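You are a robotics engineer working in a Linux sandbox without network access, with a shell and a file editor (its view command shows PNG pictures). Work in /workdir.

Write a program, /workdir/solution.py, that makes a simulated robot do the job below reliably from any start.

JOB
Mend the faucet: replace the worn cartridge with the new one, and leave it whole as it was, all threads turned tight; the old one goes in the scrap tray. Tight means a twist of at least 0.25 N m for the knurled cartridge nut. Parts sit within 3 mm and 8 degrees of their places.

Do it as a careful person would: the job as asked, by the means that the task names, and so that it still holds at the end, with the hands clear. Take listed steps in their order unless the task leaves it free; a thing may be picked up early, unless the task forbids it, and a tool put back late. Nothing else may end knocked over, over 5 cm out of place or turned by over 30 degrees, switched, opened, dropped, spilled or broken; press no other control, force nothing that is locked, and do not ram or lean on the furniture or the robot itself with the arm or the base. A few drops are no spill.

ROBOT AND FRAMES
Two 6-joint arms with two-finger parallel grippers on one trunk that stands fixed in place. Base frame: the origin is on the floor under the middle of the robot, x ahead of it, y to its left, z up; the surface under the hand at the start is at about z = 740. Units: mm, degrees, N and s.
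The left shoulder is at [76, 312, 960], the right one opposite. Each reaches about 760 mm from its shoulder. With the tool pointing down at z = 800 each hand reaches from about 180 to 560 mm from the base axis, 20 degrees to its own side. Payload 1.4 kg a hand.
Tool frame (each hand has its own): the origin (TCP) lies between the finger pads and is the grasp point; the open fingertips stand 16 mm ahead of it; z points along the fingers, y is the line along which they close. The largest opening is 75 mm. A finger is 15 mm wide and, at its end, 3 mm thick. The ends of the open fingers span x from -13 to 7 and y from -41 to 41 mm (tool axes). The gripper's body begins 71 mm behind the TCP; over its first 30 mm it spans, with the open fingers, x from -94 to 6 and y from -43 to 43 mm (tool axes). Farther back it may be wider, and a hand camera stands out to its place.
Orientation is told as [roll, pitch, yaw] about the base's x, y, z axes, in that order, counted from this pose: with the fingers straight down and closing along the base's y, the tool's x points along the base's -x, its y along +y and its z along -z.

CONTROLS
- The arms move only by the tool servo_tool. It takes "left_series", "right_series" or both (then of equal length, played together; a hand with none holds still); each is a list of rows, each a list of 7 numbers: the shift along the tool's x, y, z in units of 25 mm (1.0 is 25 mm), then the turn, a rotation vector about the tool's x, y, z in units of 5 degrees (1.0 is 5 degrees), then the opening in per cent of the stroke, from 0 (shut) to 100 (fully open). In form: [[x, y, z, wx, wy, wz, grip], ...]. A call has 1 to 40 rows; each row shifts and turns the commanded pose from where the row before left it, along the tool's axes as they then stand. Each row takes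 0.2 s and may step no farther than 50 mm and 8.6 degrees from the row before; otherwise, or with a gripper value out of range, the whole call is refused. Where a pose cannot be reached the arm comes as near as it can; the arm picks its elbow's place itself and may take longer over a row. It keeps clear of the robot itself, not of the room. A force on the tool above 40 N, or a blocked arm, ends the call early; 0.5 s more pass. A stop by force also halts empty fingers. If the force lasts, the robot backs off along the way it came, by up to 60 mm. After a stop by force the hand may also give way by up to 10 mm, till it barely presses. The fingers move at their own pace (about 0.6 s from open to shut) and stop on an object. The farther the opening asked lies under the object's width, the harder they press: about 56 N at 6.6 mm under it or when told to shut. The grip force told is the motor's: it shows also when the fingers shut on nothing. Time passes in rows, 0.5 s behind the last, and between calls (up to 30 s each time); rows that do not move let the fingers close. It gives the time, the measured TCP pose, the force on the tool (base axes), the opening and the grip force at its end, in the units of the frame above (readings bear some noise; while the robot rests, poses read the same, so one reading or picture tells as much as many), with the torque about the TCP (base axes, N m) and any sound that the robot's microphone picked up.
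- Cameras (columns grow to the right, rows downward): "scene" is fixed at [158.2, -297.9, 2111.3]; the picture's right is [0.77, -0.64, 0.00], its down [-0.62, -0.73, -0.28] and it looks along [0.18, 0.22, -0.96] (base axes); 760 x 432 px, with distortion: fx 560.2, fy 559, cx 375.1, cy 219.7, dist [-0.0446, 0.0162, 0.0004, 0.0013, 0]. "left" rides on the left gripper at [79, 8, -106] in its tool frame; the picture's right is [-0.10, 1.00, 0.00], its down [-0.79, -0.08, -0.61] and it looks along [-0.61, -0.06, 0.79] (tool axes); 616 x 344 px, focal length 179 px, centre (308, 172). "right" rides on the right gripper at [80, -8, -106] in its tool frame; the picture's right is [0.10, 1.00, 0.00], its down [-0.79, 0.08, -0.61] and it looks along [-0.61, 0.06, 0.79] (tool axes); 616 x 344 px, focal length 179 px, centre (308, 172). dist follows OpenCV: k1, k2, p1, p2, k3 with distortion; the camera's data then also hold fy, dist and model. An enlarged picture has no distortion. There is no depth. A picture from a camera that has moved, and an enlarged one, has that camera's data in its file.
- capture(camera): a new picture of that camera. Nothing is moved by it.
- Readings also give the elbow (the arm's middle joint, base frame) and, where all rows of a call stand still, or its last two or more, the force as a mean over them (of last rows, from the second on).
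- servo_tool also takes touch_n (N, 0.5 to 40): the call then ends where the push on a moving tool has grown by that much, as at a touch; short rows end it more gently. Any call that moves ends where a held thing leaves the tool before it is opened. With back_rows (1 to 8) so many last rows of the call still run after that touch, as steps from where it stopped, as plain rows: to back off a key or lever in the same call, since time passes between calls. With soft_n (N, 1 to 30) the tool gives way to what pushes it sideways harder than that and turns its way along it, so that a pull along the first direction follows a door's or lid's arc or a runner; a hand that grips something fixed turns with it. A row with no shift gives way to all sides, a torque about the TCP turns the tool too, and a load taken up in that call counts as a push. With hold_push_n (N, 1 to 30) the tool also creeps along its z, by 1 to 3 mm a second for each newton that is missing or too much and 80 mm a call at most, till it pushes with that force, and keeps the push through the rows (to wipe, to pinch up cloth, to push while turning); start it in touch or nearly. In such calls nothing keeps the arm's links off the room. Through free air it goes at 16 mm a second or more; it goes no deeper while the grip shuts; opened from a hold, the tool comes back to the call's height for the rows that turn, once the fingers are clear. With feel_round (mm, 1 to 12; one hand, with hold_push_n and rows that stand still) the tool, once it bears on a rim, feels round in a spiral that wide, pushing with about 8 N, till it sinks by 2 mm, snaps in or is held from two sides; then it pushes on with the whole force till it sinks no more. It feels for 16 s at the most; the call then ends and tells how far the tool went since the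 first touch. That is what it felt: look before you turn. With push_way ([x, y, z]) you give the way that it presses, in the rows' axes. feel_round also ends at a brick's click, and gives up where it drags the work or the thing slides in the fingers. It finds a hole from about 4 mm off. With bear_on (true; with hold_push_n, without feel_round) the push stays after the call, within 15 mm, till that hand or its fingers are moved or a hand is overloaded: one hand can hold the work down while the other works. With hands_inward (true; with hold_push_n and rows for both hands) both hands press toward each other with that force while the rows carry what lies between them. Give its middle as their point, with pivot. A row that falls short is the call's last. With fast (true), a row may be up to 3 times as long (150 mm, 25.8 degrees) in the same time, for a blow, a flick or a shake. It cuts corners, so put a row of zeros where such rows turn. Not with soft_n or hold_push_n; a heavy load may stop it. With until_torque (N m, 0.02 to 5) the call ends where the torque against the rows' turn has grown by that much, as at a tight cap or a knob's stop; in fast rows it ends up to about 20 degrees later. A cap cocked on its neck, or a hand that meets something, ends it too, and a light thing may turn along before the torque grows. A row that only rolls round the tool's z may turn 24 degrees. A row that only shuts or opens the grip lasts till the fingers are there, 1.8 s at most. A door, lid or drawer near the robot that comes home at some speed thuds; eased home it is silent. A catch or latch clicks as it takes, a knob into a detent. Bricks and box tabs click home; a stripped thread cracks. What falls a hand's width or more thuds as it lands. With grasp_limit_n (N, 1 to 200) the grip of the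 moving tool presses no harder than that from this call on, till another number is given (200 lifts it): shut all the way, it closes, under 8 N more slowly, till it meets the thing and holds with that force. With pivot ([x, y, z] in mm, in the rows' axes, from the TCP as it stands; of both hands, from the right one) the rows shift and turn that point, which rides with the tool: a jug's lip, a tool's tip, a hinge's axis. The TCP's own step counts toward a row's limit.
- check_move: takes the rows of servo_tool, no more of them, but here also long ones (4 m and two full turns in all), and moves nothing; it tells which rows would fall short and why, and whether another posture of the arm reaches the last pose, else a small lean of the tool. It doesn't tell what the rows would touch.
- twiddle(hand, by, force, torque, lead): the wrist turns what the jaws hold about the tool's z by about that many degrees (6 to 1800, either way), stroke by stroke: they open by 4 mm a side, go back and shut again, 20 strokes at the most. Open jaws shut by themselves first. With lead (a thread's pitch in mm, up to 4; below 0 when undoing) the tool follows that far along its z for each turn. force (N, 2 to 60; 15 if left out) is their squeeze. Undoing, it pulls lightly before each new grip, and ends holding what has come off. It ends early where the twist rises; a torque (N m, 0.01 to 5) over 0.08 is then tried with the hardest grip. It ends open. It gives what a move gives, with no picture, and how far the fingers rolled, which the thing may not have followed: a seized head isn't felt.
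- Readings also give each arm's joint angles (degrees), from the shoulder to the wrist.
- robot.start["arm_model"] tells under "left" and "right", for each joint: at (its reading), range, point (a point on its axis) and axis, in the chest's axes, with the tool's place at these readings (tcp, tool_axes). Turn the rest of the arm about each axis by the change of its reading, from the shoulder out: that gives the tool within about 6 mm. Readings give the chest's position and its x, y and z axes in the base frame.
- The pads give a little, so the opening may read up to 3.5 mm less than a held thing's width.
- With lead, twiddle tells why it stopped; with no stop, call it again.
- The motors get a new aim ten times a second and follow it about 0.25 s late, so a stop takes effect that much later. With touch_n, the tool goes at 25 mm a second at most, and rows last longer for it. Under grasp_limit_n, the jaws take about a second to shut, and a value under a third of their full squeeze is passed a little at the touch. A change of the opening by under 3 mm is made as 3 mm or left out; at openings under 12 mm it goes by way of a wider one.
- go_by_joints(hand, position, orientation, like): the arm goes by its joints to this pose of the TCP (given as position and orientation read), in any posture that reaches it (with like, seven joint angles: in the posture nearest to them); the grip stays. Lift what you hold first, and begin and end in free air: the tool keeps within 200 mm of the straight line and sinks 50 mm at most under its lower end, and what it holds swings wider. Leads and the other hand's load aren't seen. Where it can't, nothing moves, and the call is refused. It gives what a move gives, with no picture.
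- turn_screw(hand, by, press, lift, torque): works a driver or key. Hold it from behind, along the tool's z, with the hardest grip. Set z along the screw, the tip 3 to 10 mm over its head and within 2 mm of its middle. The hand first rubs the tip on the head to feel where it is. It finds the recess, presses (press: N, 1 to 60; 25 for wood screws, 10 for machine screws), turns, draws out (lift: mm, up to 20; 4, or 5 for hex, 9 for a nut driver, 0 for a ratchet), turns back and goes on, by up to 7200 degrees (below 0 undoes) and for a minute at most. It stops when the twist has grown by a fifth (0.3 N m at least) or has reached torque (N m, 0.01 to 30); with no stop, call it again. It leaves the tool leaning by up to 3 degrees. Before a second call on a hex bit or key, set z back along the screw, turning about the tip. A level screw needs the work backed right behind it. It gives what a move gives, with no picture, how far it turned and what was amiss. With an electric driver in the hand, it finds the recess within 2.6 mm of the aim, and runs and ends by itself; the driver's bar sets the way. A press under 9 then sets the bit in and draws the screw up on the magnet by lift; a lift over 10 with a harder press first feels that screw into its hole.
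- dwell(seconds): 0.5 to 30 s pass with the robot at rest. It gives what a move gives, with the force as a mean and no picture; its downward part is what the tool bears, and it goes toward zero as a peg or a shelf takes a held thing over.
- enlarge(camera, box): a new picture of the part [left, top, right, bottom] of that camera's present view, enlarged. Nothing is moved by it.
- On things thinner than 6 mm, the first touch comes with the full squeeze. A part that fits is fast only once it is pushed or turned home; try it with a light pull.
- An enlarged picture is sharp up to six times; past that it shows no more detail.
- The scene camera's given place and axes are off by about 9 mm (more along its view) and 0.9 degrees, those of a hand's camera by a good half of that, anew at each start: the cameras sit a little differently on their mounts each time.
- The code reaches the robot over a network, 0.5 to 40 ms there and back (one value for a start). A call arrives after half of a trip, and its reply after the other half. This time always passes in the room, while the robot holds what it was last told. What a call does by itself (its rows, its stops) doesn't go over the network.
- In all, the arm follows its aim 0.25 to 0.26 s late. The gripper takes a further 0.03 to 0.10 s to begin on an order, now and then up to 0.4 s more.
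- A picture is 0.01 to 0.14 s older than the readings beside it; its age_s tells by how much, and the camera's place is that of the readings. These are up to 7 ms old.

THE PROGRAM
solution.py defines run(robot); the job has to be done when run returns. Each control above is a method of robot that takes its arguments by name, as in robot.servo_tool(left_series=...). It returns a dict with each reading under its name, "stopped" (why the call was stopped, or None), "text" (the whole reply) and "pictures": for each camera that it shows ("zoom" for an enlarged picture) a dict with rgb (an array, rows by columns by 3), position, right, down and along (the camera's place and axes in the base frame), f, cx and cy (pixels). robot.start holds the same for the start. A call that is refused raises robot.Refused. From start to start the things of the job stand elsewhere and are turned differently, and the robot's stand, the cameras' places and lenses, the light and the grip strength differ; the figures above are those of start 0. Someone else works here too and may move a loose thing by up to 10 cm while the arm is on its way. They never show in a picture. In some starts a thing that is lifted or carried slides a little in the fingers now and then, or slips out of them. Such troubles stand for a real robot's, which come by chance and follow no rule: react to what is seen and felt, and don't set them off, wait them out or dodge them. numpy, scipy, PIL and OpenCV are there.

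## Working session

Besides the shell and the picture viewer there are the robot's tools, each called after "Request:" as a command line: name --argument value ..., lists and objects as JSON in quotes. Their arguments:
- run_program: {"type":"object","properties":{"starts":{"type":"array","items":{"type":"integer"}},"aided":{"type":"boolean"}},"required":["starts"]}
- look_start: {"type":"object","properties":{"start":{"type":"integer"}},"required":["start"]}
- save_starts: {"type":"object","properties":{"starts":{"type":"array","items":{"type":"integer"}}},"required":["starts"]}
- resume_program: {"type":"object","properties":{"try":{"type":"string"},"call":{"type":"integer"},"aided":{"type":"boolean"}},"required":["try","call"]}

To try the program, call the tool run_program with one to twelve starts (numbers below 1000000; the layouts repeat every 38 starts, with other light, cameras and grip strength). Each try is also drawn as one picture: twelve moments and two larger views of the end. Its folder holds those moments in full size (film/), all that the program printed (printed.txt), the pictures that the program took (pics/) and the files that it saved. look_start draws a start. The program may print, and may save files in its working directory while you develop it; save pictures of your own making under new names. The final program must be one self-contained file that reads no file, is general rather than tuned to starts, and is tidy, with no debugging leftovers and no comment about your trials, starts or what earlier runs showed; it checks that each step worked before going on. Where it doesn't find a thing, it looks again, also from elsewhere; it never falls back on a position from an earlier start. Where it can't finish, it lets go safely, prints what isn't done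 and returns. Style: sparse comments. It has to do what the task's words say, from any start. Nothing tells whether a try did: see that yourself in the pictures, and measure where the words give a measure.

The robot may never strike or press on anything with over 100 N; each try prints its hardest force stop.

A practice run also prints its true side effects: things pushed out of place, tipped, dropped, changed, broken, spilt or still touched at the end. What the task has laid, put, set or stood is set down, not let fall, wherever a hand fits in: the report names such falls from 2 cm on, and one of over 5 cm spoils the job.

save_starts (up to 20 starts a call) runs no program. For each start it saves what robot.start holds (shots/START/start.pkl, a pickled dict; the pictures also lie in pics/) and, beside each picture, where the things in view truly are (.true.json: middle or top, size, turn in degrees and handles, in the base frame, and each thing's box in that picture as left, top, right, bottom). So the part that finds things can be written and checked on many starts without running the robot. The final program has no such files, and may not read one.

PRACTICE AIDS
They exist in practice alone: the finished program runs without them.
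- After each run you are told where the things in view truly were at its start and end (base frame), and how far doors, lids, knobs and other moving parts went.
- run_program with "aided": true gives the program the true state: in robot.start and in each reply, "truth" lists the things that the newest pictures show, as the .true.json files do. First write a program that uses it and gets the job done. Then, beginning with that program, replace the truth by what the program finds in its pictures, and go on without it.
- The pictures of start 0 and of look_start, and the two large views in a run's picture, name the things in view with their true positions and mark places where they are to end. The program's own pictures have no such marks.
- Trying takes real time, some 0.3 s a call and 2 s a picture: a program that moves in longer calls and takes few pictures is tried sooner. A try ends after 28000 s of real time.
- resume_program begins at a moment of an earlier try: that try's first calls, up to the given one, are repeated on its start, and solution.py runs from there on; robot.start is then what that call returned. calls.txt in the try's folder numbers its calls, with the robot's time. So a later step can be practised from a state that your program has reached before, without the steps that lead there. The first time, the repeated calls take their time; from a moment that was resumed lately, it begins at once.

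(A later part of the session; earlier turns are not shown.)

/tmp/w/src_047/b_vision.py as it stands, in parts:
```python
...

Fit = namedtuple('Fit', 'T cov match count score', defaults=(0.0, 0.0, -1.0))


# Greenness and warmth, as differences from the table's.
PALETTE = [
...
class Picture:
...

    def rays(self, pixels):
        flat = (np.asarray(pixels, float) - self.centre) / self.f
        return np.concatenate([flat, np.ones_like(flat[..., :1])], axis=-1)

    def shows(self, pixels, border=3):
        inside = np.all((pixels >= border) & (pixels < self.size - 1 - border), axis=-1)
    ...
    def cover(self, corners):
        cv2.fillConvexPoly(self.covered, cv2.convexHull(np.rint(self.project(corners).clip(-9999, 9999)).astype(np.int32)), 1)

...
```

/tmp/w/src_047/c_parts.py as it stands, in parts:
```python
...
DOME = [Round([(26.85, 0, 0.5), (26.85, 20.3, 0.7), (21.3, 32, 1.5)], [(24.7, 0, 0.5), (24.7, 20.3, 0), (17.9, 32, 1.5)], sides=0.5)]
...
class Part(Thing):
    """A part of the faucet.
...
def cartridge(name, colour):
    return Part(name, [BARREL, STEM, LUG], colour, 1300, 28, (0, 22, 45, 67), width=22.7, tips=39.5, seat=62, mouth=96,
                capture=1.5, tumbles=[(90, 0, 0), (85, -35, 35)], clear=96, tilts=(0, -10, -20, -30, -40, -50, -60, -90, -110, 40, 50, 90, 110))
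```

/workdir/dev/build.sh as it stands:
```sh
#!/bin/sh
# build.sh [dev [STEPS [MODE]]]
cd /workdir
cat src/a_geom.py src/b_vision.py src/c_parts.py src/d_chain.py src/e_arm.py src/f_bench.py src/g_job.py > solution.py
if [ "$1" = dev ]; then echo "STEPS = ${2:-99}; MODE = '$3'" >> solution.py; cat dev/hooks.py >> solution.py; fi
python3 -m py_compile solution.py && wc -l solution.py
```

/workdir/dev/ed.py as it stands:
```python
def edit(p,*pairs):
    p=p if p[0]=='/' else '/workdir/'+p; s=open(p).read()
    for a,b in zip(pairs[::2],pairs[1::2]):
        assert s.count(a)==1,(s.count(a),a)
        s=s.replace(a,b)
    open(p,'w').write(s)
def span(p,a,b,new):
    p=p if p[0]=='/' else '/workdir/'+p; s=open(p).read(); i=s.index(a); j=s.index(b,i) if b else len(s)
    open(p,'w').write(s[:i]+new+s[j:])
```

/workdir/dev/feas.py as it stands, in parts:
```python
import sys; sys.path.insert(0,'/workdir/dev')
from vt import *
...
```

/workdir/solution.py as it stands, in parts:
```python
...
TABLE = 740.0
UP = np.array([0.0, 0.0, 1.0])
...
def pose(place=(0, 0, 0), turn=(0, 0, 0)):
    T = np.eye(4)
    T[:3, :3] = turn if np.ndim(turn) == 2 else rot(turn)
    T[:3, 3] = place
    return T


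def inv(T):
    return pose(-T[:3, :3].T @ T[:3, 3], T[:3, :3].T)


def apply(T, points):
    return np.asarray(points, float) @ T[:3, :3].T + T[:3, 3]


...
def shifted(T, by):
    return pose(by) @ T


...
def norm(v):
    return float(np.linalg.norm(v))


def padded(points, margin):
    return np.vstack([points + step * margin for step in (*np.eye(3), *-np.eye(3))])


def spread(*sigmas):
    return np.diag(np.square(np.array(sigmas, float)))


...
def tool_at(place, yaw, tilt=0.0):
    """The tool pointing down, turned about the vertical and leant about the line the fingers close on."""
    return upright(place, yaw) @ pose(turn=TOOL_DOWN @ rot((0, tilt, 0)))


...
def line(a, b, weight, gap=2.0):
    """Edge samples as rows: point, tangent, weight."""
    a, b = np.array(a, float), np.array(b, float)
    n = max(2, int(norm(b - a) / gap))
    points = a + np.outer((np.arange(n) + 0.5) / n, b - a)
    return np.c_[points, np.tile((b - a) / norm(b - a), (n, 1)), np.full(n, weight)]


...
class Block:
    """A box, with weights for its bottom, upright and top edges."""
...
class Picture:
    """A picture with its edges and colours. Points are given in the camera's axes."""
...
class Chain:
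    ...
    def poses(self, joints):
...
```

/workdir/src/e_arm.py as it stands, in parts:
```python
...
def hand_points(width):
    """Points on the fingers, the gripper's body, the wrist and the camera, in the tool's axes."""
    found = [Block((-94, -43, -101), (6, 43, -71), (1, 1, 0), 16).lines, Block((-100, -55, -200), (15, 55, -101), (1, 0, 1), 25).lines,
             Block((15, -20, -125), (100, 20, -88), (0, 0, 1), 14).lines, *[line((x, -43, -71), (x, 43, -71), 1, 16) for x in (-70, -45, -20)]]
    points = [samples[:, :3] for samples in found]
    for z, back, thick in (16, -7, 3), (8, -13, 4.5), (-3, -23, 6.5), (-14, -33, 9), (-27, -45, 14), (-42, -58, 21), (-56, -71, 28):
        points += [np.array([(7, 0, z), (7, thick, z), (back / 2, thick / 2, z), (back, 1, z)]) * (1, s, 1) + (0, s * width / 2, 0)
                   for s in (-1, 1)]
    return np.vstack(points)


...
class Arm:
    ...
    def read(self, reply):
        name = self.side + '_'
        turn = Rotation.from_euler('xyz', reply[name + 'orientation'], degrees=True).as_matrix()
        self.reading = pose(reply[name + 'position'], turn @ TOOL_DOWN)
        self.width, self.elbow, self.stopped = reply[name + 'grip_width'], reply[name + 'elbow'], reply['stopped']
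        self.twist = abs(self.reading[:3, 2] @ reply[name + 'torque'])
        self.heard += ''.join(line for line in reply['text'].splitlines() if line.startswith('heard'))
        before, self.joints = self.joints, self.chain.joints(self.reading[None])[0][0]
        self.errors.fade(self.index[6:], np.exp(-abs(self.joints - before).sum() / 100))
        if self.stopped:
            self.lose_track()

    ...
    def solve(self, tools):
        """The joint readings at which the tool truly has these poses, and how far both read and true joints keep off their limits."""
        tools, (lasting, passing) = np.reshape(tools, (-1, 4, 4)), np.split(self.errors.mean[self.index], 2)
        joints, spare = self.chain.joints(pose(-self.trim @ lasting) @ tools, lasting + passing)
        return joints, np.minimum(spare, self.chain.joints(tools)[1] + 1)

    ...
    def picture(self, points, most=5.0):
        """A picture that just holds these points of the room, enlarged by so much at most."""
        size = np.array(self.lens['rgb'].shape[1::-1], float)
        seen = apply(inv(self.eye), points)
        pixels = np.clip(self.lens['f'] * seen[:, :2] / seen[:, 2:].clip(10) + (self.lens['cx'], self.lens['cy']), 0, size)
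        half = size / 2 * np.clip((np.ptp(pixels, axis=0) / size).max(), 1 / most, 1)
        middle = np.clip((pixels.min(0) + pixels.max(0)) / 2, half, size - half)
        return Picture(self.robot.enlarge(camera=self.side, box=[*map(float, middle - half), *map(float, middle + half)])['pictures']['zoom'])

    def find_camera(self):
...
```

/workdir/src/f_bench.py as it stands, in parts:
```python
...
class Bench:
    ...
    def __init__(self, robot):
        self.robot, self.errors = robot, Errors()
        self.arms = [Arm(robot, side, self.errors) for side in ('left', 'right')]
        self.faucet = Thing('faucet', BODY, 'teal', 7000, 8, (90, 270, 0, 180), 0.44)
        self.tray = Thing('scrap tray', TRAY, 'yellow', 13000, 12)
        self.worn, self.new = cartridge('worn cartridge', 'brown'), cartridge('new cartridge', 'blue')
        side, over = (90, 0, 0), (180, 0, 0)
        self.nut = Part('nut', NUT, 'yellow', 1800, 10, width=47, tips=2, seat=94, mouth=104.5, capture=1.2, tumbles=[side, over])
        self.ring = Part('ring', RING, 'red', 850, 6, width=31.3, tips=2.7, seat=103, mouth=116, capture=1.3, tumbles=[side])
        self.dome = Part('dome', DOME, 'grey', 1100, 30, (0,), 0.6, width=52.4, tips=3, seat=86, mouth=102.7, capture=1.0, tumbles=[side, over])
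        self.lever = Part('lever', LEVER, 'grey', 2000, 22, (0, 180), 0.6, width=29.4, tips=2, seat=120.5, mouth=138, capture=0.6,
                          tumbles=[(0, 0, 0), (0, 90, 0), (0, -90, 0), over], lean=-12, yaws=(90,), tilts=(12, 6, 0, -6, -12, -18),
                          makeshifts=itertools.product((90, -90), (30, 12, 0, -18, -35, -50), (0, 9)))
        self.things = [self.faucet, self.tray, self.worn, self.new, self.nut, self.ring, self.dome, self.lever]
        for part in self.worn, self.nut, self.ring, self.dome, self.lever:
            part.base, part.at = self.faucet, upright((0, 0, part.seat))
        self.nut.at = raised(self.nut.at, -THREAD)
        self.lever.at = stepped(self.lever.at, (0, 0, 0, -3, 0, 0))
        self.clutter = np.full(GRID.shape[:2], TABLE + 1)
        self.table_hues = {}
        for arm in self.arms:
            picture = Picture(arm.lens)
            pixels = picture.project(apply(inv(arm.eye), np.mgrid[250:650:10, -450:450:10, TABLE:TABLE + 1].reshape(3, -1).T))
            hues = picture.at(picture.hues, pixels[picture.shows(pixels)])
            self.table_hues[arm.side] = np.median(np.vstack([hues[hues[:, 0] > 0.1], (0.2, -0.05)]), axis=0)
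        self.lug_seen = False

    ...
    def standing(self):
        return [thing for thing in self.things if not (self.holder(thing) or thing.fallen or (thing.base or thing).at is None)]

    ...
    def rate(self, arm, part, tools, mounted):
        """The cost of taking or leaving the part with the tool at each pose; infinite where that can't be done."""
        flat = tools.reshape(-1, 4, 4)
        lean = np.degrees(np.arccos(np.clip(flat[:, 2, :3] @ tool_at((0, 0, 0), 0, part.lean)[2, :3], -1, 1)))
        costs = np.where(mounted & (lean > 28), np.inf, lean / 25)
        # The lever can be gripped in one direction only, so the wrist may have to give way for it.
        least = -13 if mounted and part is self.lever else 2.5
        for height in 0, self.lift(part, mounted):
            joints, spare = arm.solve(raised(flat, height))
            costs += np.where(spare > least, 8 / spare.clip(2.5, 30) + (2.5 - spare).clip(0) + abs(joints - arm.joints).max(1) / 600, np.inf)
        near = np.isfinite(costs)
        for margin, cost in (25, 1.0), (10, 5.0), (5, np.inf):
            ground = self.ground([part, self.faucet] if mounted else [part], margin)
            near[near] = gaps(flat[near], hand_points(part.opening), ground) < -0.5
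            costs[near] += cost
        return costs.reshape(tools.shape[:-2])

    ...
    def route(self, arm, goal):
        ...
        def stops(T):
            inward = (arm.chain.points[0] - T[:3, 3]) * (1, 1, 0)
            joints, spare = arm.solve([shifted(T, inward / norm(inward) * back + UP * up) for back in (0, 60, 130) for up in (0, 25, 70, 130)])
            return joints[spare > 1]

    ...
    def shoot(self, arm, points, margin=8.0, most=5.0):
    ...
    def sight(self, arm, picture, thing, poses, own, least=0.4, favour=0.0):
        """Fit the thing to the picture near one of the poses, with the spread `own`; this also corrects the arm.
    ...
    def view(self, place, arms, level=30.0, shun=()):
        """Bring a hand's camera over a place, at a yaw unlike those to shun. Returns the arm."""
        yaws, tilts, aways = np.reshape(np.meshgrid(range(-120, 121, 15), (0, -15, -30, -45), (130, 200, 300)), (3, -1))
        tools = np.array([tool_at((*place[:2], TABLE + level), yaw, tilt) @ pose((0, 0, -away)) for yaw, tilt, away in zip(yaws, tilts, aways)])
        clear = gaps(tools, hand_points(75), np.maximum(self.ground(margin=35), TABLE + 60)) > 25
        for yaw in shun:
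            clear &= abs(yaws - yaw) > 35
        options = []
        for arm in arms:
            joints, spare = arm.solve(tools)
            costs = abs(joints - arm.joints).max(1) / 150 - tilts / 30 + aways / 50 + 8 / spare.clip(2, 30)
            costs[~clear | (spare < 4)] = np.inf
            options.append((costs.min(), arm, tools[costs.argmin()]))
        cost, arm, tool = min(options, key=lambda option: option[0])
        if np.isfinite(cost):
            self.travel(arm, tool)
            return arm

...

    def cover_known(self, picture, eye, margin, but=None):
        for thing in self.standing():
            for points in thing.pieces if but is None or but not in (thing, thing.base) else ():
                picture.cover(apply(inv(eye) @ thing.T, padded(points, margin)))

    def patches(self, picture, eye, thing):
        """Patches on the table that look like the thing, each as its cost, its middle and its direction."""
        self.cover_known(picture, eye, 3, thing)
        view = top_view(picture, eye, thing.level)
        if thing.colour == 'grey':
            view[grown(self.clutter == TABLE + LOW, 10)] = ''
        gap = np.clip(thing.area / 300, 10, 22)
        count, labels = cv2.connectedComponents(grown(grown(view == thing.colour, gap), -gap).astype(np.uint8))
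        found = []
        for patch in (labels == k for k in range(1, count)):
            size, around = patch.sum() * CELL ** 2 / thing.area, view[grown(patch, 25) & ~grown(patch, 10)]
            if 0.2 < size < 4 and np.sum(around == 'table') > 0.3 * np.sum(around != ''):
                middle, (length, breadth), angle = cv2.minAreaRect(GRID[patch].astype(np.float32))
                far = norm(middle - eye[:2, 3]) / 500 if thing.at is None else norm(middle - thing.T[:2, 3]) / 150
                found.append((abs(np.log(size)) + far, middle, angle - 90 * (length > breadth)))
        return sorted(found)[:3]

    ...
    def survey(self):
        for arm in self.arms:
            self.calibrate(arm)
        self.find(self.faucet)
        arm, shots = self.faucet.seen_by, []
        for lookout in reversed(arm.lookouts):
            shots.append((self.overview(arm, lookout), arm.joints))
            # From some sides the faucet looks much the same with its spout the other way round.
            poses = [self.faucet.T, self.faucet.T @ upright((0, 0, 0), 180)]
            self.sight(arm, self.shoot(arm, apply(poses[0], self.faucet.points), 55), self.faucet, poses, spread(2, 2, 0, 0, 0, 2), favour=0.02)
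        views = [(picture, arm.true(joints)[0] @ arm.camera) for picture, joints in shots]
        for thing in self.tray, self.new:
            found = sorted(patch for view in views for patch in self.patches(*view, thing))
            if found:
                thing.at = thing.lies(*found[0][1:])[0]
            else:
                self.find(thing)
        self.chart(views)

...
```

```bash
cd /workdir && python3 - <<'E'
import ast,re,collections
src=open('solution.py').read()
t=ast.parse(src)
attrs=collections.Counter(n.attr for n in ast.walk(t) if isinstance(n,ast.Attribute) and isinstance(n.ctx,ast.Load))
meths=[f.name for c in t.body if isinstance(c,ast.ClassDef) for f in c.body if isinstance(f,ast.FunctionDef)]
st=[n.attr for n in ast.walk(t) if isinstance(n,ast.Attribute) and isinstance(n.ctx,ast.Store)]
print([m for m in set(meths+st) if not attrs[m]])
E
python3 - <<'E'
import sys; sys.path.insert(0,'/workdir/dev')
from ed import edit
edit('src/b_vision.py',
"""defaults=(0.0, 0.0, -1.0))


# Greenness""","""defaults=(0.0, 0.0, -1.0))

# Greenness""",
"""    def rays(self, pixels):
        flat = (np.asarray(pixels, float) - self.centre) / self.f
        return np.concatenate([flat, np.ones_like(flat[..., :1])], axis=-1)

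""","")
edit('src/e_arm.py',
"self.width, self.elbow, self.stopped = reply[name + 'grip_width'], reply[name + 'elbow'], reply['stopped']",
"self.width, self.stopped = reply[name + 'grip_width'], reply['stopped']")
edit('src/f_bench.py',
"""    def cover_known(self, picture, eye, margin, but=None):
        for thing in self.standing():
            for points in thing.pieces if but is None or but not in (thing, thing.base) else ():
                picture.cover(apply(inv(eye) @ thing.T, padded(points, margin)))
""",
"""    def cover_known(self, picture, eye, margin, skip=()):
        for thing in self.standing():
            if thing not in skip and thing.base not in skip:
                for points in thing.pieces:
                    picture.cover(apply(inv(eye) @ thing.T, padded(points, margin)))
""",
"self.cover_known(picture, eye, 3, thing)","self.cover_known(picture, eye, 3, [thing])")
E
grep -n "cover_known" src/*.py dev/*.py; awk 'length>136{print FILENAME":"FNR": "length}' src/*.py; cat dev/hooks.py
```

```text
['elbow', 'rays']
src/f_bench.py:297:    def cover_known(self, picture, eye, margin, skip=()):
src/f_bench.py:305:        self.cover_known(picture, eye, 3, [thing])
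src/f_bench.py:427:            self.cover_known(*view, 15)
src/c_parts.py:111: 144
src/e_arm.py:16: 143
src/e_arm.py:234: 142
src/f_bench.py:64: 144
src/f_bench.py:108: 141
src/f_bench.py:148: 143
src/f_bench.py:278: 144
src/f_bench.py:414: 144


# ================================================================ development only
import time as _time, functools as _ft, traceback as _tb, pickle as _pk
np.set_printoptions(precision=2, suppress=True, linewidth=220)
_LOG = open('log.txt', 'w'); _S = dict(calls=0, pics=0, truth={}, t=0, n=0, t0=_time.time(), depth=0)
def _log(*a):
    print(f"[{_S['calls']:4d} {_S['t']:6.1f}]" + ' ' * _S['depth'], *a, file=_LOG, flush=True)
def _p(T):
    return 'None' if T is None else f'({T[0,3]:.1f},{T[1,3]:.1f},{T[2,3]:.1f} y{yaw_of(T):.1f} t{tilt_of(T):.1f})'
def _tp(T):
    D = T @ pose(turn=TOOL_DOWN); return _p(D)
class _Robot:
    def __init__(s, r): s.r = r; s.start = r.start; s.Refused = r.Refused
    def __getattr__(s, name):
        f = getattr(s.r, name)
        def g(**k):
            _S['calls'] += 1
            try: d = f(**k)
            except s.r.Refused as e:
                _log('REFUSED', name, e); raise
            _S['t'] = d.get('time_s', _S['t'])
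            for a in 'left', 'right': _S.setdefault('force', {})[a] = d.get(a + '_wrist_force')
            if name == 'enlarge': _S['pics'] += 1; _S['shot'] = d['pictures']['zoom']
            for t in d.get('truth', []):
                if 'centre' in t: _S['truth'][t['name']] = t
            if d.get('stopped'): _log('STOP', d['stopped'][:110])
            for l in d['text'].split('\n'):
                if l.startswith('heard') or 'short' in l: _log('TEXT', l[:200])
            return d
        return g
_NAMES = {'nut': 'knurled cartridge nut', 'ring': 'heat limit ring', 'dome': 'faucet dome', 'lever': 'faucet lever'}
def _true(name):
    t = _S['truth'].get(_NAMES.get(name, name))
    return '' if not t else f"TRUE {t['centre'][:2]} foot {t['foot_top_z'][0]} y{wrap(t['yaw'] + 180):.0f} t{t['tilt']}"
def _wrap(cls, name, fmt):
    f = getattr(cls, name)
    def g(self, *a, **k):
        _S['depth'] += 1
        try: r = f(self, *a, **k)
        except Trouble as e:
            _S['depth'] -= 1; _log(name, 'TROUBLE', e); raise
        _S['depth'] -= 1
        _log(name, fmt(self, r, *a, **k)); return r
    setattr(cls, name, g)
_locate0 = locate; _FITS = []
def locate(picture, shape, prior, cov, others=(), keep=3):
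    fit = _locate0(picture, shape, prior, cov, others, keep); _FITS.append((fit, picture, shape, prior, cov, others)); return fit
def _best(tag):
    fit, pic, shape, prior, cov, others = max(_FITS, key=lambda f: f[0].score); n = len(_FITS); _FITS.clear()
    e = outline(pic, shape, fit.T, others)
    _S.setdefault('draw', []).append((_S['calls'], tag, fit.score, pic.project(apply(fit.T, e[:, :3])).astype(np.float32), fit.T, prior, cov))
    return f'n{n} score {fit.score:.2f} match {fit.match:.2f} cnt {fit.count:.0f} d{between(prior, fit.T)}'
_wrap(Arm, 'find_camera', lambda s, r: f'{s.side} {r} first {_FITS[0][0].match:.2f} {between(_FITS[0][3], _FITS.pop(0)[0].T)[:3]} {_best("fingers")}')
_wrap(Bench, 'sight', lambda s, r, arm, pic, th, *a, **k: f'{arm.side[0]} {th.name} {r} {_best(th.name)} -> {_p(th.T) if th.at is not None else None} {_true(th.name)}')
_wrap(Bench, 'sight_held', lambda s, r, arm, pic: f'{arm.held.name} {r} {_best("held")} -> {_p(arm.tool @ arm.grasp)} {_true(arm.held.name)}')
_wrap(Bench, 'travel', lambda s, r, arm, T: f'{arm.side[0]} {_tp(T)} err {(arm.tool - T)[:3, 3]}')
_wrap(Bench, 'find', lambda s, r, th, *a: f'{th.name} flat {th.flat} base {th.base is not None}')
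_wrap(Bench, 'find_lug', lambda s, r, th: f'{r} {_p(th.T)} {_true(th.name)}')
_wrap(Bench, 'survey', lambda s, r: f'errors {s.errors.mean[3:6]} tray {_p(s.tray.T)} new {_p(s.new.T)}')
_wrap(Mender, 'plan', lambda s, r, part, goal: f'{part.name} {r[0].side} {_tp(part.T @ r[1])} stops {r[2] is not None}')
_wrap(Mender, 'close_on', lambda s, r, arm, part, *a: f'{part.name} {r} w {arm.width} tool {_tp(arm.tool)}')
_wrap(Mender, 'pick', lambda s, r, arm, part, g: f'{part.name} {r}')
_wrap(Mender, 'lower', lambda s, r, arm, T: f'{_p(T)}')
_wrap(Mender, 'stroke', lambda s, r, arm: f'{r}')
_wrap(Mender, 'screw', lambda s, r, arm, *a: f'{a} twist {r[0]:.2f} rose {r[1]:.1f} w {arm.width} {_S.pop("tw", "")} {_true("nut")}')
_wrap(Mender, 'bring', lambda s, r, arm, seat, place, *a, **k: f'{np.array(place)} {a} -> {s.offset(arm, seat)}')
_wrap(Mender, 'enter', lambda s, r, arm, seat: f'{arm.held.name} {r}')
_wrap(Mender, 'hook', lambda s, r, arm, seat: f'{r}')
_wrap(Mender, 'fit', lambda s, r, part: f'{part.name} at {_p(part.at)} {_true(part.name)} stem {yaw_of(s.new.at):.1f} {_true(s.new.name)}')
_wrap(Mender, 'tighten', lambda s, r: f'{_true("nut")}')
_wrap(Arm, 'press', lambda s, r, f: f'{f} z {s.tool[2, 3]:.1f} F {_S["force"][s.side]} w {s.width}')
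_turn0 = Arm.turn
def _turn(s, *a, **k):
    _turn0(s, *a, **k)
    if s.grip == 0: _S['tw'] = _S.get('tw', '') + f'{s.twist:.2f} '.lstrip('0')
Arm.turn = _turn
_ramp0 = Arm.ramp
def _ramp(s, c, step=25.0):
    _ramp0(s, c, step)
    if step == 6: _log(f'pull lag {s.true(s.command)[0][2, 3] - s.tool[2, 3]:.0f} z {s.tool[2, 3]:.1f} F {_S["force"][s.side]}')
Arm.ramp = _ramp
_settle0 = Arm.settle
def _settle(s, w):
    a, n = norm(s.lag), _S['calls']; _settle0(s, w); _S.setdefault('settle', []).append((_S['calls'], w, a, norm(s.lag), _S['calls'] - n))
Arm.settle = _settle
_follow0 = Arm.follow
def _follow(s, path, free=True):
    a = s.joints.copy(); play = s.play.copy()
    _follow0(s, path, free)
    _S.setdefault('moves', []).append(dict(call=_S['calls'], side=s.side, start=a, path=np.array(path), lead=s.lead.copy(), end=s.joints.copy(), free=free, held=s.held.name if s.held else None, stopped=bool(s.stopped), play=play, grip=s.grip))
Arm.follow = _follow
_hold0 = Arm.hold
def _hold(s, part, grasp):
    _hold0(s, part, grasp)
    rng = _S.setdefault('rng', np.random.default_rng(int(s.lens['rgb'].sum()) + len(MODE)))
    if MODE.startswith('fault') and s.width > 20 and _S.get('faults', 0) < 4 and _S['calls'] > _S.get('calm', 0) and rng.random() < 0.3:
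        _S['faults'] = _S.get('faults', 0) + 1; _S['calm'] = _S['calls'] + 40
        slide, h = 'cartridge' in part.name and rng.random() < 0.5, rng.uniform(10, 50)
        _log('FAULT', part.name, 'mounted' if part.base else 'table', 'slide' if slide else f'drop from {h:.0f}')
        if not slide: s.rise(h, 6, free=False)
        s.held = None; s.fingers(s.width + 12); s.relax()
        s.rise(rng.uniform(18, 28) if slide else 45 if part.base else 30)
        s.held = part; s.fingers(0)
Arm.hold = _hold
_chart0 = Bench.chart
def _chart(s, views):
    _chart0(s, views); _S['clutter'] = s.clutter
Bench.chart = _chart
_steps0 = Mender.steps
def _steps(s):
    _S['m'] = s
    def mark(name, f):
        def g():
            _log('=====', name); f()
        return g
    steps = [(n, mark(n, f)) for n, f in _steps0(s)]
    return steps[:STEPS]
Mender.steps = _steps
_run0 = run
def run(robot):
    try: _run0(_Robot(robot))
    except Exception:
        _log(_tb.format_exc()); print(_tb.format_exc()[-700:])
    m = _S.get('m')
    if m: _log('play', m.arms[0].play, 'errors', m.errors.mean[:6], m.errors.mean[12:18])
    _pk.dump({k: _S.get(k) for k in ('draw', 'clutter', 'moves', 'settle', 'views')}, open('dbg.pkl', 'wb'))
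    print(f"calls {_S['calls']} pics {_S['pics']} real {_time.time() - _S['t0']:.0f} cpu {_time.process_time():.0f}")
```

```bash
cd /workdir && python3 - <<'E'
import sys; sys.path.insert(0,'/workdir/dev')
from ed import edit
edit('src/c_parts.py',
"""                capture=1.5, tumbles=[(90, 0, 0), (85, -35, 35)], clear=96, tilts=(0, -10, -20, -30, -40, -50, -60, -90, -110, 40, 50, 90, 110))""",
"""                capture=1.5, tumbles=[(90, 0, 0), (85, -35, 35)], clear=96,
                tilts=(0, -10, -20, -30, -40, -50, -60, -90, -110, 40, 50, 90, 110))""")
edit('src/e_arm.py',
"""    found = [Block((-94, -43, -101), (6, 43, -71), (1, 1, 0), 16).lines, Block((-100, -55, -200), (15, 55, -101), (1, 0, 1), 25).lines,
             Block((15, -20, -125), (100, 20, -88), (0, 0, 1), 14).lines, *[line((x, -43, -71), (x, 43, -71), 1, 16) for x in (-70, -45, -20)]]
""",
"""    found = [Block((-94, -43, -101), (6, 43, -71), (1, 1, 0), 16).lines,
             Block((-100, -55, -200), (15, 55, -101), (1, 0, 1), 25).lines,
             Block((15, -20, -125), (100, 20, -88), (0, 0, 1), 14).lines,
             *[line((x, -43, -71), (x, 43, -71), 1, 16) for x in (-70, -45, -20)]]
""",
"""        return Picture(self.robot.enlarge(camera=self.side, box=[*map(float, middle - half), *map(float, middle + half)])['pictures']['zoom'])
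""",
"""        box = [*map(float, middle - half), *map(float, middle + half)]
        return Picture(self.robot.enlarge(camera=self.side, box=box)['pictures']['zoom'])
""")
edit('src/f_bench.py',
"""        self.dome = Part('dome', DOME, 'grey', 1100, 30, (0,), 0.6, width=52.4, tips=3, seat=86, mouth=102.7, capture=1.0, tumbles=[side, over])
""",
"""        self.dome = Part('dome', DOME, 'grey', 1100, 30, (0,), 0.6, width=52.4, tips=3, seat=86, mouth=102.7, capture=1.0,
                         tumbles=[side, over])
""",
"""            costs += np.where(spare > least, 8 / spare.clip(2.5, 30) + (2.5 - spare).clip(0) + abs(joints - arm.joints).max(1) / 600, np.inf)
""",
"""            costs += np.where(spare > least, 8 / spare.clip(2.5, 30) + (2.5 - spare).clip(0), np.inf)
            costs += abs(joints - arm.joints).max(1) / 600
""",
"""            joints, spare = arm.solve([shifted(T, inward / norm(inward) * back + UP * up) for back in (0, 60, 130) for up in (0, 25, 70, 130)])
""",
"""            inward /= norm(inward)
            joints, spare = arm.solve([shifted(T, inward * back + UP * up) for back in (0, 60, 130) for up in (0, 25, 70, 130)])
""",
"""        tools = np.array([tool_at((*place[:2], TABLE + level), yaw, tilt) @ pose((0, 0, -away)) for yaw, tilt, away in zip(yaws, tilts, aways)])
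""",
"""        tools = np.array([tool_at((*place[:2], TABLE + level), yaw, tilt) @ pose((0, 0, -away))
                          for yaw, tilt, away in zip(yaws, tilts, aways)])
""",
"""            self.sight(arm, self.shoot(arm, apply(poses[0], self.faucet.points), 55), self.faucet, poses, spread(2, 2, 0, 0, 0, 2), favour=0.02)
""",
"""            picture = self.shoot(arm, apply(poses[0], self.faucet.points), 55)
            self.sight(arm, picture, self.faucet, poses, spread(2, 2, 0, 0, 0, 2), favour=0.02)
""")
E
sh dev/build.sh && grep -n "#" solution.py | grep -v "# ---" ; grep -n "open(\|import \|pickle\|truth" solution.py
```

```text
1721 solution.py
230:# Greenness and warmth, as differences from the table's.
392:# Each has its origin in the middle of its foot; spout, lug and blade point along its y.
588:# How far the command has to lead each joint against friction, going down and going up.
629:        # The robot is calibrated so that the wrist's errors leave the TCP in its place when the arm points ahead.
825:# How far things may be from where they are thought to be.
834:# Poses for a part with the cost of each; `mounted` tells whether they are on the faucet.
921:        # The lever can be gripped in one direction only, so the wrist may have to give way for it.
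1232:            # From some sides the faucet looks much the same with its spout the other way round.
1344:        # The joints are soft: a push fit lets go only when the command is well beyond the hand.
1577:        # The camera tells less well along its line of sight than across it.
5:import itertools
6:from collections import namedtuple
7:from contextlib import contextmanager, suppress
8:from functools import partial
10:import cv2
11:import numpy as np
12:from scipy.spatial.transform import Rotation
```

```bash
cd /workdir && python3 - <<'E'
import sys; sys.path.insert(0,'/workdir/dev')
from ed import edit
edit('src/f_bench.py',
"""            costs += np.where(spare > least, 8 / spare.clip(2.5, 30) + (2.5 - spare).clip(0), np.inf)
            costs += abs(joints - arm.joints).max(1) / 600
""",
"""            strain = 8 / spare.clip(2.5, 30) + (2.5 - spare).clip(0)
            costs += np.where(spare > least, strain + abs(joints - arm.joints).max(1) / 600, np.inf)
""")
E
sh dev/build.sh && for f in src/*.py; do diff /tmp/w/src_047/$(basename $f) $f; done | head -90; md5sum solution.py
```

```text
1721 solution.py
6d5
< 
35,38d33
< 
<     def rays(self, pixels):
<         flat = (np.asarray(pixels, float) - self.centre) / self.f
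<         return np.concatenate([flat, np.ones_like(flat[..., :1])], axis=-1)
111c111,112
<                 capture=1.5, tumbles=[(90, 0, 0), (85, -35, 35)], clear=96, tilts=(0, -10, -20, -30, -40, -50, -60, -90, -110, 40, 50, 90, 110))
---
>                 capture=1.5, tumbles=[(90, 0, 0), (85, -35, 35)], clear=96,
>                 tilts=(0, -10, -20, -30, -40, -50, -60, -90, -110, 40, 50, 90, 110))
15,16c15,18
<     found = [Block((-94, -43, -101), (6, 43, -71), (1, 1, 0), 16).lines, Block((-100, -55, -200), (15, 55, -101), (1, 0, 1), 25).lines,
<              Block((15, -20, -125), (100, 20, -88), (0, 0, 1), 14).lines, *[line((x, -43, -71), (x, 43, -71), 1, 16) for x in (-70, -45, -20)]]
---
>     found = [Block((-94, -43, -101), (6, 43, -71), (1, 1, 0), 16).lines,
>              Block((-100, -55, -200), (15, 55, -101), (1, 0, 1), 25).lines,
>              Block((15, -20, -125), (100, 20, -88), (0, 0, 1), 14).lines,
>              *[line((x, -43, -71), (x, 43, -71), 1, 16) for x in (-70, -45, -20)]]
81c83
<         self.width, self.elbow, self.stopped = reply[name + 'grip_width'], reply[name + 'elbow'], reply['stopped']
---
>         self.width, self.stopped = reply[name + 'grip_width'], reply['stopped']
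234c236,237
<         return Picture(self.robot.enlarge(camera=self.side, box=[*map(float, middle - half), *map(float, middle + half)])['pictures']['zoom'])
---
>         box = [*map(float, middle - half), *map(float, middle + half)]
>         return Picture(self.robot.enlarge(camera=self.side, box=box)['pictures']['zoom'])
64c64,65
<         self.dome = Part('dome', DOME, 'grey', 1100, 30, (0,), 0.6, width=52.4, tips=3, seat=86, mouth=102.7, capture=1.0, tumbles=[side, over])
---
>         self.dome = Part('dome', DOME, 'grey', 1100, 30, (0,), 0.6, width=52.4, tips=3, seat=86, mouth=102.7, capture=1.0,
>                          tumbles=[side, over])
108c109,110
<             costs += np.where(spare > least, 8 / spare.clip(2.5, 30) + (2.5 - spare).clip(0) + abs(joints - arm.joints).max(1) / 600, np.inf)
---
>             strain = 8 / spare.clip(2.5, 30) + (2.5 - spare).clip(0)
>             costs += np.where(spare > least, strain + abs(joints - arm.joints).max(1) / 600, np.inf)
148c150,151
<             joints, spare = arm.solve([shifted(T, inward / norm(inward) * back + UP * up) for back in (0, 60, 130) for up in (0, 25, 70, 130)])
---
>             inward /= norm(inward)
>             joints, spare = arm.solve([shifted(T, inward * back + UP * up) for back in (0, 60, 130) for up in (0, 25, 70, 130)])
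278c281,282
<         tools = np.array([tool_at((*place[:2], TABLE + level), yaw, tilt) @ pose((0, 0, -away)) for yaw, tilt, away in zip(yaws, tilts, aways)])
---
>         tools = np.array([tool_at((*place[:2], TABLE + level), yaw, tilt) @ pose((0, 0, -away))
>                           for yaw, tilt, away in zip(yaws, tilts, aways)])
297c301
<     def cover_known(self, picture, eye, margin, but=None):
---
>     def cover_known(self, picture, eye, margin, skip=()):
299,300c303,305
<             for points in thing.pieces if but is None or but not in (thing, thing.base) else ():
<                 picture.cover(apply(inv(eye) @ thing.T, padded(points, margin)))
---
>             if thing not in skip and thing.base not in skip:
>                 for points in thing.pieces:
>                     picture.cover(apply(inv(eye) @ thing.T, padded(points, margin)))
304c309
<         self.cover_known(picture, eye, 3, thing)
---
>         self.cover_known(picture, eye, 3, [thing])
413c418,419
<             self.sight(arm, self.shoot(arm, apply(poses[0], self.faucet.points), 55), self.faucet, poses, spread(2, 2, 0, 0, 0, 2), favour=0.02)
---
>             picture = self.shoot(arm, apply(poses[0], self.faucet.points), 55)
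>             self.sight(arm, picture, self.faucet, poses, spread(2, 2, 0, 0, 0, 2), favour=0.02)
dec6a25ed4ae0d406bbdf6fcc6bd1249  solution.py
```

Request:
run_program --starts '[28]'

```text
start 28: the program ran to its end; ended at 982 s after 634 calls; force stops 0; side effects: none; picture: runs/048_start28/film.png
truly, at the start (base frame, mm): new cartridge middle [534.0, -105.0, 778.0], turned -3.0 degrees; heat limit ring middle [475.0, 230.0, 848.0], turned -180.0 degrees; faucet lever middle [475.0, 266.0, 872.0], turned -180.0 degrees; faucet dome middle [475.0, 230.0, 842.0], turned -180.0 degrees; worn cartridge middle [475.0, 231.0, 840.0], turned -180.0 degrees; scrap tray top [504.0, 60.0, 744.0], turned 52.0 degrees; bleach cup middle [230.0, 240.0, 756.0], turned -82.0 degrees; cup cover middle [290.0, 40.0, 749.0], turned -86.0 degrees; scrap tray middle [504.0, 60.0, 751.0], turned 52.0 degrees
truly, at the end (base frame, mm): new cartridge middle [475.0, 231.0, 840.0], turned 178.0 degrees; heat limit ring middle [475.0, 230.0, 848.0], turned 180.0 degrees; faucet lever middle [476.0, 266.0, 872.0], turned 178.0 degrees; knurled cartridge nut middle [475.0, 230.0, 835.0], turned -154.0 degrees; faucet dome middle [475.0, 230.0, 842.0], turned -180.0 degrees; worn cartridge middle [505.0, 59.0, 782.0], turned -159.0 degrees; scrap tray top [504.0, 60.0, 744.0], turned 52.0 degrees; bleach cup middle [230.0, 240.0, 756.0], turned -82.0 degrees
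The faucet is mended.
```

View /workdir/runs/048_start28/film.png

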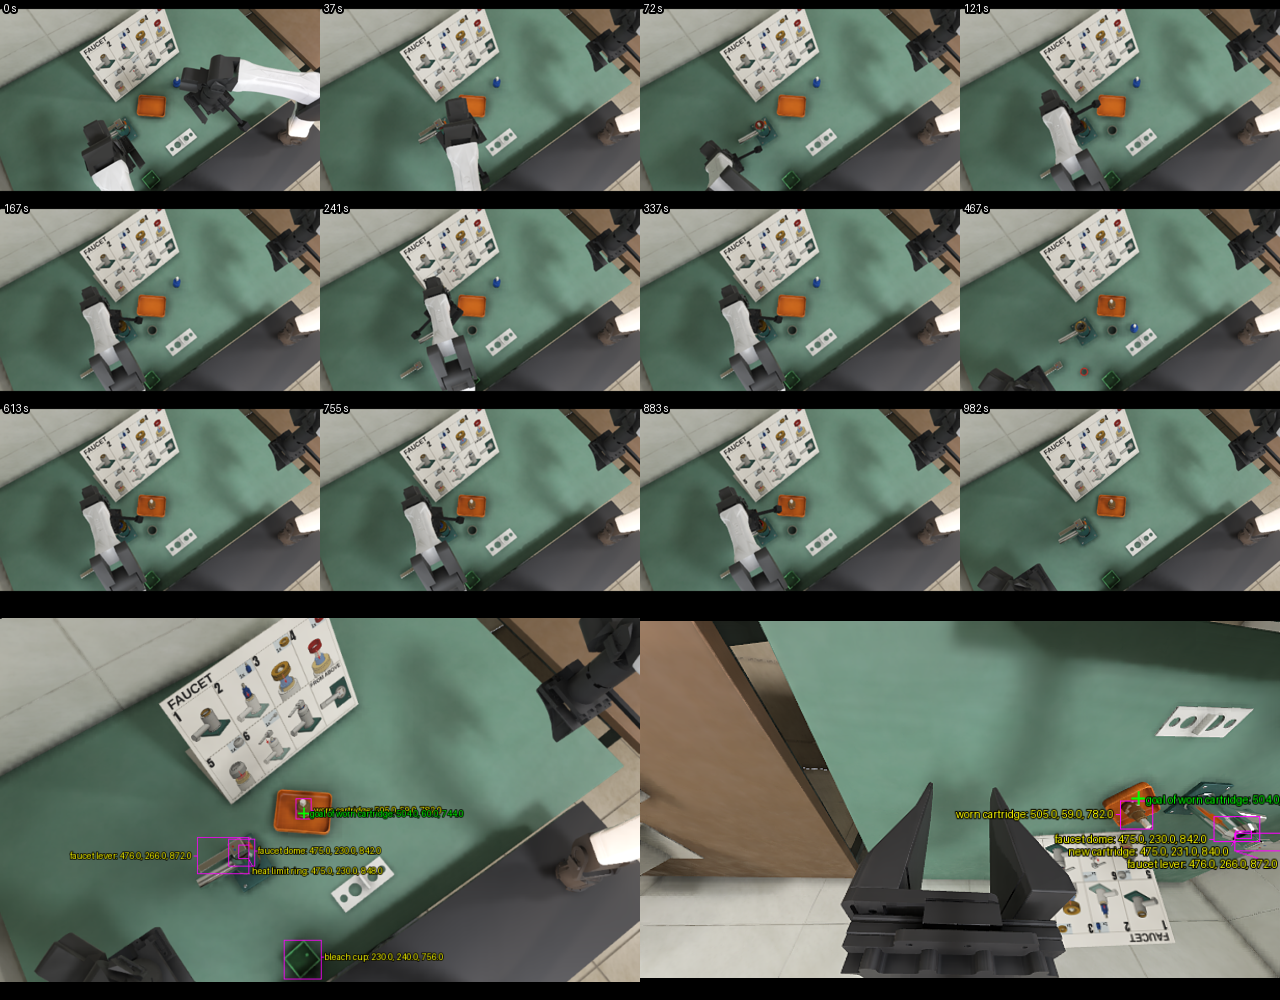

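```bash
cd /workdir; ls runs/048_start28; cat runs/048_start28/printed.txt; tail -5 runs/048_start28/calls.txt | cut -c1-300
```

```text
calls.txt
film
film.png
pics
printed.txt
solution.py
The faucet is mended.
630 974.8 s servo_tool
631 976.3 s servo_tool
632 976.3 s enlarge
633 978.2 s go_by_joints
634 981.9 s servo_tool
```

Request:
run_program --starts '[29,30,31,32,33,34,35,36,37]'

```text
start 29: the program ran to its end; ended at 1117 s after 706 calls; force stops 0; side effects: none; picture: runs/049_start29/film.png
truly, at the start (base frame, mm): new cartridge middle [537.0, 67.0, 778.0], turned 82.0 degrees; faucet lever middle [525.0, 216.0, 872.0], turned -180.0 degrees; faucet dome middle [525.0, 180.0, 842.0], turned -180.0 degrees; scrap tray top [467.0, -166.0, 744.0], turned 166.0 degrees; bleach cup middle [280.0, 190.0, 756.0], turned -82.0 degrees; cup cover middle [340.0, -10.0, 749.0], turned -86.0 degrees; scrap tray middle [467.0, -166.0, 751.0], turned 166.0 degrees
truly, at the end (base frame, mm): new cartridge middle [525.0, 182.0, 840.0], turned 178.0 degrees; heat limit ring middle [526.0, 180.0, 848.0], turned -179.0 degrees; faucet lever middle [526.0, 216.0, 873.0], turned 178.0 degrees; knurled cartridge nut middle [525.0, 180.0, 835.0], turned 137.0 degrees; faucet dome middle [525.0, 180.0, 842.0], turned -179.0 degrees; worn cartridge middle [467.0, -170.0, 782.0], turned 107.0 degrees; scrap tray top [467.0, -166.0, 744.0], turned 166.0 degrees; bleach cup middle [280.0, 190.0, 756.0], turned -82.0 degrees; scrap tray middle [467.0, -166.0, 751.0], turned 166.0 degrees
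The faucet is mended.

start 30: the program ran to its end; ended at 1003 s after 641 calls; force stops 0; side effects: none; picture: runs/049_start30/film.png
truly, at the start (base frame, mm): new cartridge middle [510.0, 193.0, 778.0], turned -128.0 degrees; faucet lever middle [525.0, 366.0, 872.0], turned -180.0 degrees; faucet dome middle [525.0, 330.0, 842.0], turned -180.0 degrees; scrap tray top [504.0, -17.0, 744.0], turned -95.0 degrees; bleach cup middle [280.0, 340.0, 756.0], turned -82.0 degrees; cup cover middle [340.0, 140.0, 749.0], turned -86.0 degrees; scrap tray middle [504.0, -17.0, 751.0], turned -95.0 degrees
truly, at the end (base frame, mm): new cartridge middle [525.0, 331.0, 840.0], turned -179.0 degrees; heat limit ring middle [525.0, 330.0, 848.0], turned 180.0 degrees; faucet lever middle [526.0, 366.0, 873.0], turned 179.0 degrees; knurled cartridge nut middle [525.0, 330.0, 835.0], turned 132.0 degrees; faucet dome middle [525.0, 330.0, 842.0], turned 179.0 degrees; worn cartridge middle [511.0, -5.0, 782.0], turned 143.0 degrees; scrap tray top [504.0, -17.0, 744.0], turned -96.0 degrees; bleach cup middle [280.0, 340.0, 756.0], turned -82.0 degrees; cup cover middle [340.0, 140.0, 749.0], turned -86.0 degrees
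The faucet is mended.

start 31: the program ran to its end; ended at 1006 s after 642 calls; force stops 0; side effects: none; picture: runs/049_start31/film.png
truly, at the start (base frame, mm): new cartridge middle [495.0, 18.0, 778.0], turned -154.0 degrees; faucet lever middle [525.0, 166.0, 872.0], turned -180.0 degrees; faucet dome middle [525.0, 130.0, 842.0], turned -180.0 degrees; scrap tray top [525.0, -300.0, 744.0], turned -90.0 degrees; bleach cup middle [280.0, 140.0, 756.0], turned -82.0 degrees; cup cover middle [340.0, -60.0, 749.0], turned -86.0 degrees; scrap tray middle [525.0, -300.0, 751.0], turned -90.0 degrees
truly, at the end (base frame, mm): heat limit ring middle [525.0, 130.0, 848.0], turned 180.0 degrees; faucet lever middle [524.0, 166.0, 872.0], turned -179.0 degrees; knurled cartridge nut middle [525.0, 130.0, 835.0], turned -168.0 degrees; faucet dome middle [525.0, 130.0, 842.0], turned -179.0 degrees; worn cartridge middle [526.0, -296.0, 782.0], turned 122.0 degrees; scrap tray top [525.0, -300.0, 744.0], turned -90.0 degrees; scrap tray middle [525.0, -300.0, 751.0], turned -90.0 degrees; bleach cup middle [280.0, 140.0, 756.0], turned -82.0 degrees; cup cover middle [340.0, -60.0, 749.0], turned -86.0 degrees
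The faucet is mended.

start 32: the program ran to its end; ended at 1025 s after 669 calls; force stops 0; side effects: none; picture: runs/049_start32/film.png
truly, at the start (base frame, mm): new cartridge middle [391.0, 202.0, 778.0], turned 76.0 degrees; heat limit ring middle [425.0, 330.0, 848.0], turned -180.0 degrees; faucet lever middle [425.0, 366.0, 872.0], turned -180.0 degrees; faucet dome middle [425.0, 330.0, 842.0], turned -180.0 degrees; scrap tray top [412.0, 49.0, 744.0], turned -167.0 degrees; bleach cup middle [180.0, 340.0, 756.0], turned -82.0 degrees; scrap tray middle [412.0, 49.0, 751.0], turned -167.0 degrees
truly, at the end (base frame, mm): new cartridge middle [425.0, 331.0, 840.0], turned 178.0 degrees; heat limit ring middle [424.0, 330.0, 848.0], turned -179.0 degrees; faucet lever middle [426.0, 366.0, 872.0], turned 177.0 degrees; knurled cartridge nut middle [425.0, 330.0, 835.0], turned 84.0 degrees; faucet dome middle [425.0, 330.0, 842.0], turned -180.0 degrees; worn cartridge middle [415.0, 50.0, 782.0], turned 132.0 degrees; scrap tray top [412.0, 49.0, 744.0], turned -167.0 degrees; bleach cup middle [180.0, 340.0, 756.0], turned -82.0 degrees; cup cover middle [240.0, 140.0, 749.0], turned -86.0 degrees
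tighten the nut: the fingers missed the nut
The faucet is mended.

start 33: the program ran to its end; ended at 958 s after 613 calls; force stops 0; side effects: none; picture: runs/049_start33/film.png
truly, at the start (base frame, mm): new cartridge middle [331.0, 113.0, 778.0], turned 69.0 degrees; heat limit ring middle [425.0, 230.0, 848.0], turned -180.0 degrees; faucet lever middle [425.0, 266.0, 872.0], turned -180.0 degrees; faucet dome middle [425.0, 230.0, 842.0], turned -180.0 degrees; scrap tray top [510.0, 33.0, 744.0], turned 100.0 degrees; bleach cup middle [180.0, 240.0, 756.0], turned -82.0 degrees; cup cover middle [240.0, 40.0, 749.0], turned -86.0 degrees; scrap tray middle [510.0, 33.0, 751.0], turned 100.0 degrees
truly, at the end (base frame, mm): new cartridge middle [425.0, 232.0, 840.0], turned -178.0 degrees; heat limit ring middle [425.0, 231.0, 848.0], turned -180.0 degrees; faucet lever middle [424.0, 266.0, 872.0], turned -178.0 degrees; knurled cartridge nut middle [425.0, 230.0, 835.0], turned -168.0 degrees; faucet dome middle [425.0, 230.0, 842.0], turned -180.0 degrees; worn cartridge middle [508.0, 34.0, 782.0], turned -141.0 degrees; scrap tray top [510.0, 33.0, 744.0], turned 100.0 degrees; bleach cup middle [180.0, 240.0, 756.0], turned -82.0 degrees
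The faucet is mended.

start 34: the program ran to its end; ended at 924 s after 590 calls; force stops 0; side effects: none; picture: runs/049_start34/film.png
truly, at the start (base frame, mm): new cartridge middle [404.0, 162.0, 778.0], turned -162.0 degrees; heat limit ring middle [475.0, 280.0, 848.0], turned -180.0 degrees; faucet lever middle [475.0, 316.0, 872.0], turned -180.0 degrees; faucet dome middle [475.0, 280.0, 842.0], turned -180.0 degrees; scrap tray top [462.0, 7.0, 744.0], turned -165.0 degrees; bleach cup middle [230.0, 290.0, 756.0], turned -82.0 degrees; cup cover middle [290.0, 90.0, 749.0], turned -86.0 degrees; scrap tray middle [462.0, 7.0, 751.0], turned -165.0 degrees
truly, at the end (base frame, mm): new cartridge middle [475.0, 281.0, 840.0], turned 178.0 degrees; heat limit ring middle [475.0, 280.0, 848.0], turned -179.0 degrees; faucet lever middle [476.0, 315.0, 873.0], turned 177.0 degrees; knurled cartridge nut middle [475.0, 280.0, 835.0], turned 108.0 degrees; faucet dome middle [475.0, 280.0, 842.0], turned -178.0 degrees; worn cartridge middle [459.0, 6.0, 782.0], turned 166.0 degrees; scrap tray top [462.0, 7.0, 744.0], turned -165.0 degrees; bleach cup middle [230.0, 290.0, 756.0], turned -82.0 degrees; cup cover middle [290.0, 90.0, 749.0], turned -86.0 degrees
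The faucet is mended.

start 35: the program ran to its end; ended at 1044 s after 676 calls; force stops 0; side effects: none; picture: runs/049_start35/film.png
truly, at the start (base frame, mm): new cartridge middle [485.0, -137.0, 778.0], turned -6.0 degrees; faucet lever middle [525.0, 216.0, 872.0], turned -180.0 degrees; faucet dome middle [525.0, 180.0, 842.0], turned -180.0 degrees; scrap tray top [525.0, -250.0, 744.0], turned -90.0 degrees; bleach cup middle [280.0, 190.0, 756.0], turned -82.0 degrees; cup cover middle [340.0, -10.0, 749.0], turned -86.0 degrees; scrap tray middle [525.0, -250.0, 751.0], turned -90.0 degrees
truly, at the end (base frame, mm): new cartridge middle [525.0, 181.0, 840.0], turned 179.0 degrees; heat limit ring middle [525.0, 180.0, 848.0], turned -180.0 degrees; faucet lever middle [525.0, 215.0, 872.0], turned 179.0 degrees; knurled cartridge nut middle [525.0, 180.0, 835.0], turned -171.0 degrees; faucet dome middle [525.0, 180.0, 842.0], turned -180.0 degrees; worn cartridge middle [526.0, -251.0, 782.0], turned 149.0 degrees; scrap tray top [525.0, -250.0, 744.0], turned -90.0 degrees; bleach cup middle [280.0, 190.0, 756.0], turned -82.0 degrees; scrap tray middle [525.0, -250.0, 751.0], turned -90.0 degrees
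The faucet is mended.

start 36: the program ran to its end; ended at 1009 s after 649 calls; force stops 0; side effects: none; picture: runs/049_start36/film.png
truly, at the start (base frame, mm): new cartridge middle [452.0, 122.0, 778.0], turned 174.0 degrees; heat limit ring middle [475.0, 230.0, 848.0], turned -180.0 degrees; faucet lever middle [475.0, 266.0, 872.0], turned -180.0 degrees; faucet dome middle [475.0, 230.0, 842.0], turned -180.0 degrees; scrap tray top [475.0, -200.0, 744.0], turned -90.0 degrees; scrap tray middle [475.0, -200.0, 751.0], turned -90.0 degrees; bleach cup middle [230.0, 240.0, 756.0], turned -82.0 degrees; cup cover middle [290.0, 40.0, 749.0], turned -86.0 degrees; leaflet middle [701.0, -89.0, 873.0], turned -74.0 degrees
truly, at the end (base frame, mm): new cartridge middle [476.0, 231.0, 840.0], turned -179.0 degrees; heat limit ring middle [476.0, 230.0, 848.0], turned -180.0 degrees; faucet lever middle [475.0, 266.0, 872.0], turned -180.0 degrees; knurled cartridge nut middle [475.0, 230.0, 835.0], turned 107.0 degrees; faucet dome middle [475.0, 230.0, 842.0], turned -180.0 degrees; worn cartridge middle [476.0, -204.0, 782.0], turned 121.0 degrees; scrap tray top [475.0, -200.0, 744.0], turned -90.0 degrees; bleach cup middle [230.0, 240.0, 756.0], turned -82.0 degrees; scrap tray middle [475.0, -200.0, 751.0], turned -90.0 degrees
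The faucet is mended.

start 37: the program ran to its end; ended at 1015 s after 644 calls; force stops 0; side effects: none; picture: runs/049_start37/film.png
truly, at the start (base frame, mm): new cartridge middle [466.0, 190.0, 778.0], turned 158.0 degrees; heat limit ring middle [525.0, 330.0, 848.0], turned -180.0 degrees; faucet lever middle [525.0, 366.0, 872.0], turned -180.0 degrees; faucet dome middle [525.0, 330.0, 842.0], turned -180.0 degrees; worn cartridge middle [525.0, 331.0, 840.0], turned -180.0 degrees; scrap tray top [566.0, 67.0, 744.0], turned -95.0 degrees; bleach cup middle [280.0, 340.0, 756.0], turned -82.0 degrees; cup cover middle [340.0, 140.0, 749.0], turned -86.0 degrees; scrap tray middle [566.0, 67.0, 751.0], turned -95.0 degrees
truly, at the end (base frame, mm): new cartridge middle [525.0, 332.0, 840.0], turned -179.0 degrees; heat limit ring middle [525.0, 330.0, 848.0], turned -180.0 degrees; faucet lever middle [524.0, 366.0, 872.0], turned -179.0 degrees; knurled cartridge nut middle [525.0, 330.0, 835.0], turned -99.0 degrees; faucet dome middle [525.0, 330.0, 842.0], turned 180.0 degrees; worn cartridge middle [570.0, 65.0, 782.0], turned -95.0 degrees; scrap tray top [566.0, 67.0, 744.0], turned -95.0 degrees; bleach cup middle [280.0, 340.0, 756.0], turned -82.0 degrees; cup cover middle [340.0, 140.0, 749.0], turned -86.0 degrees
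take the lever off: there is no clear way for the hand
The faucet is mended.
```

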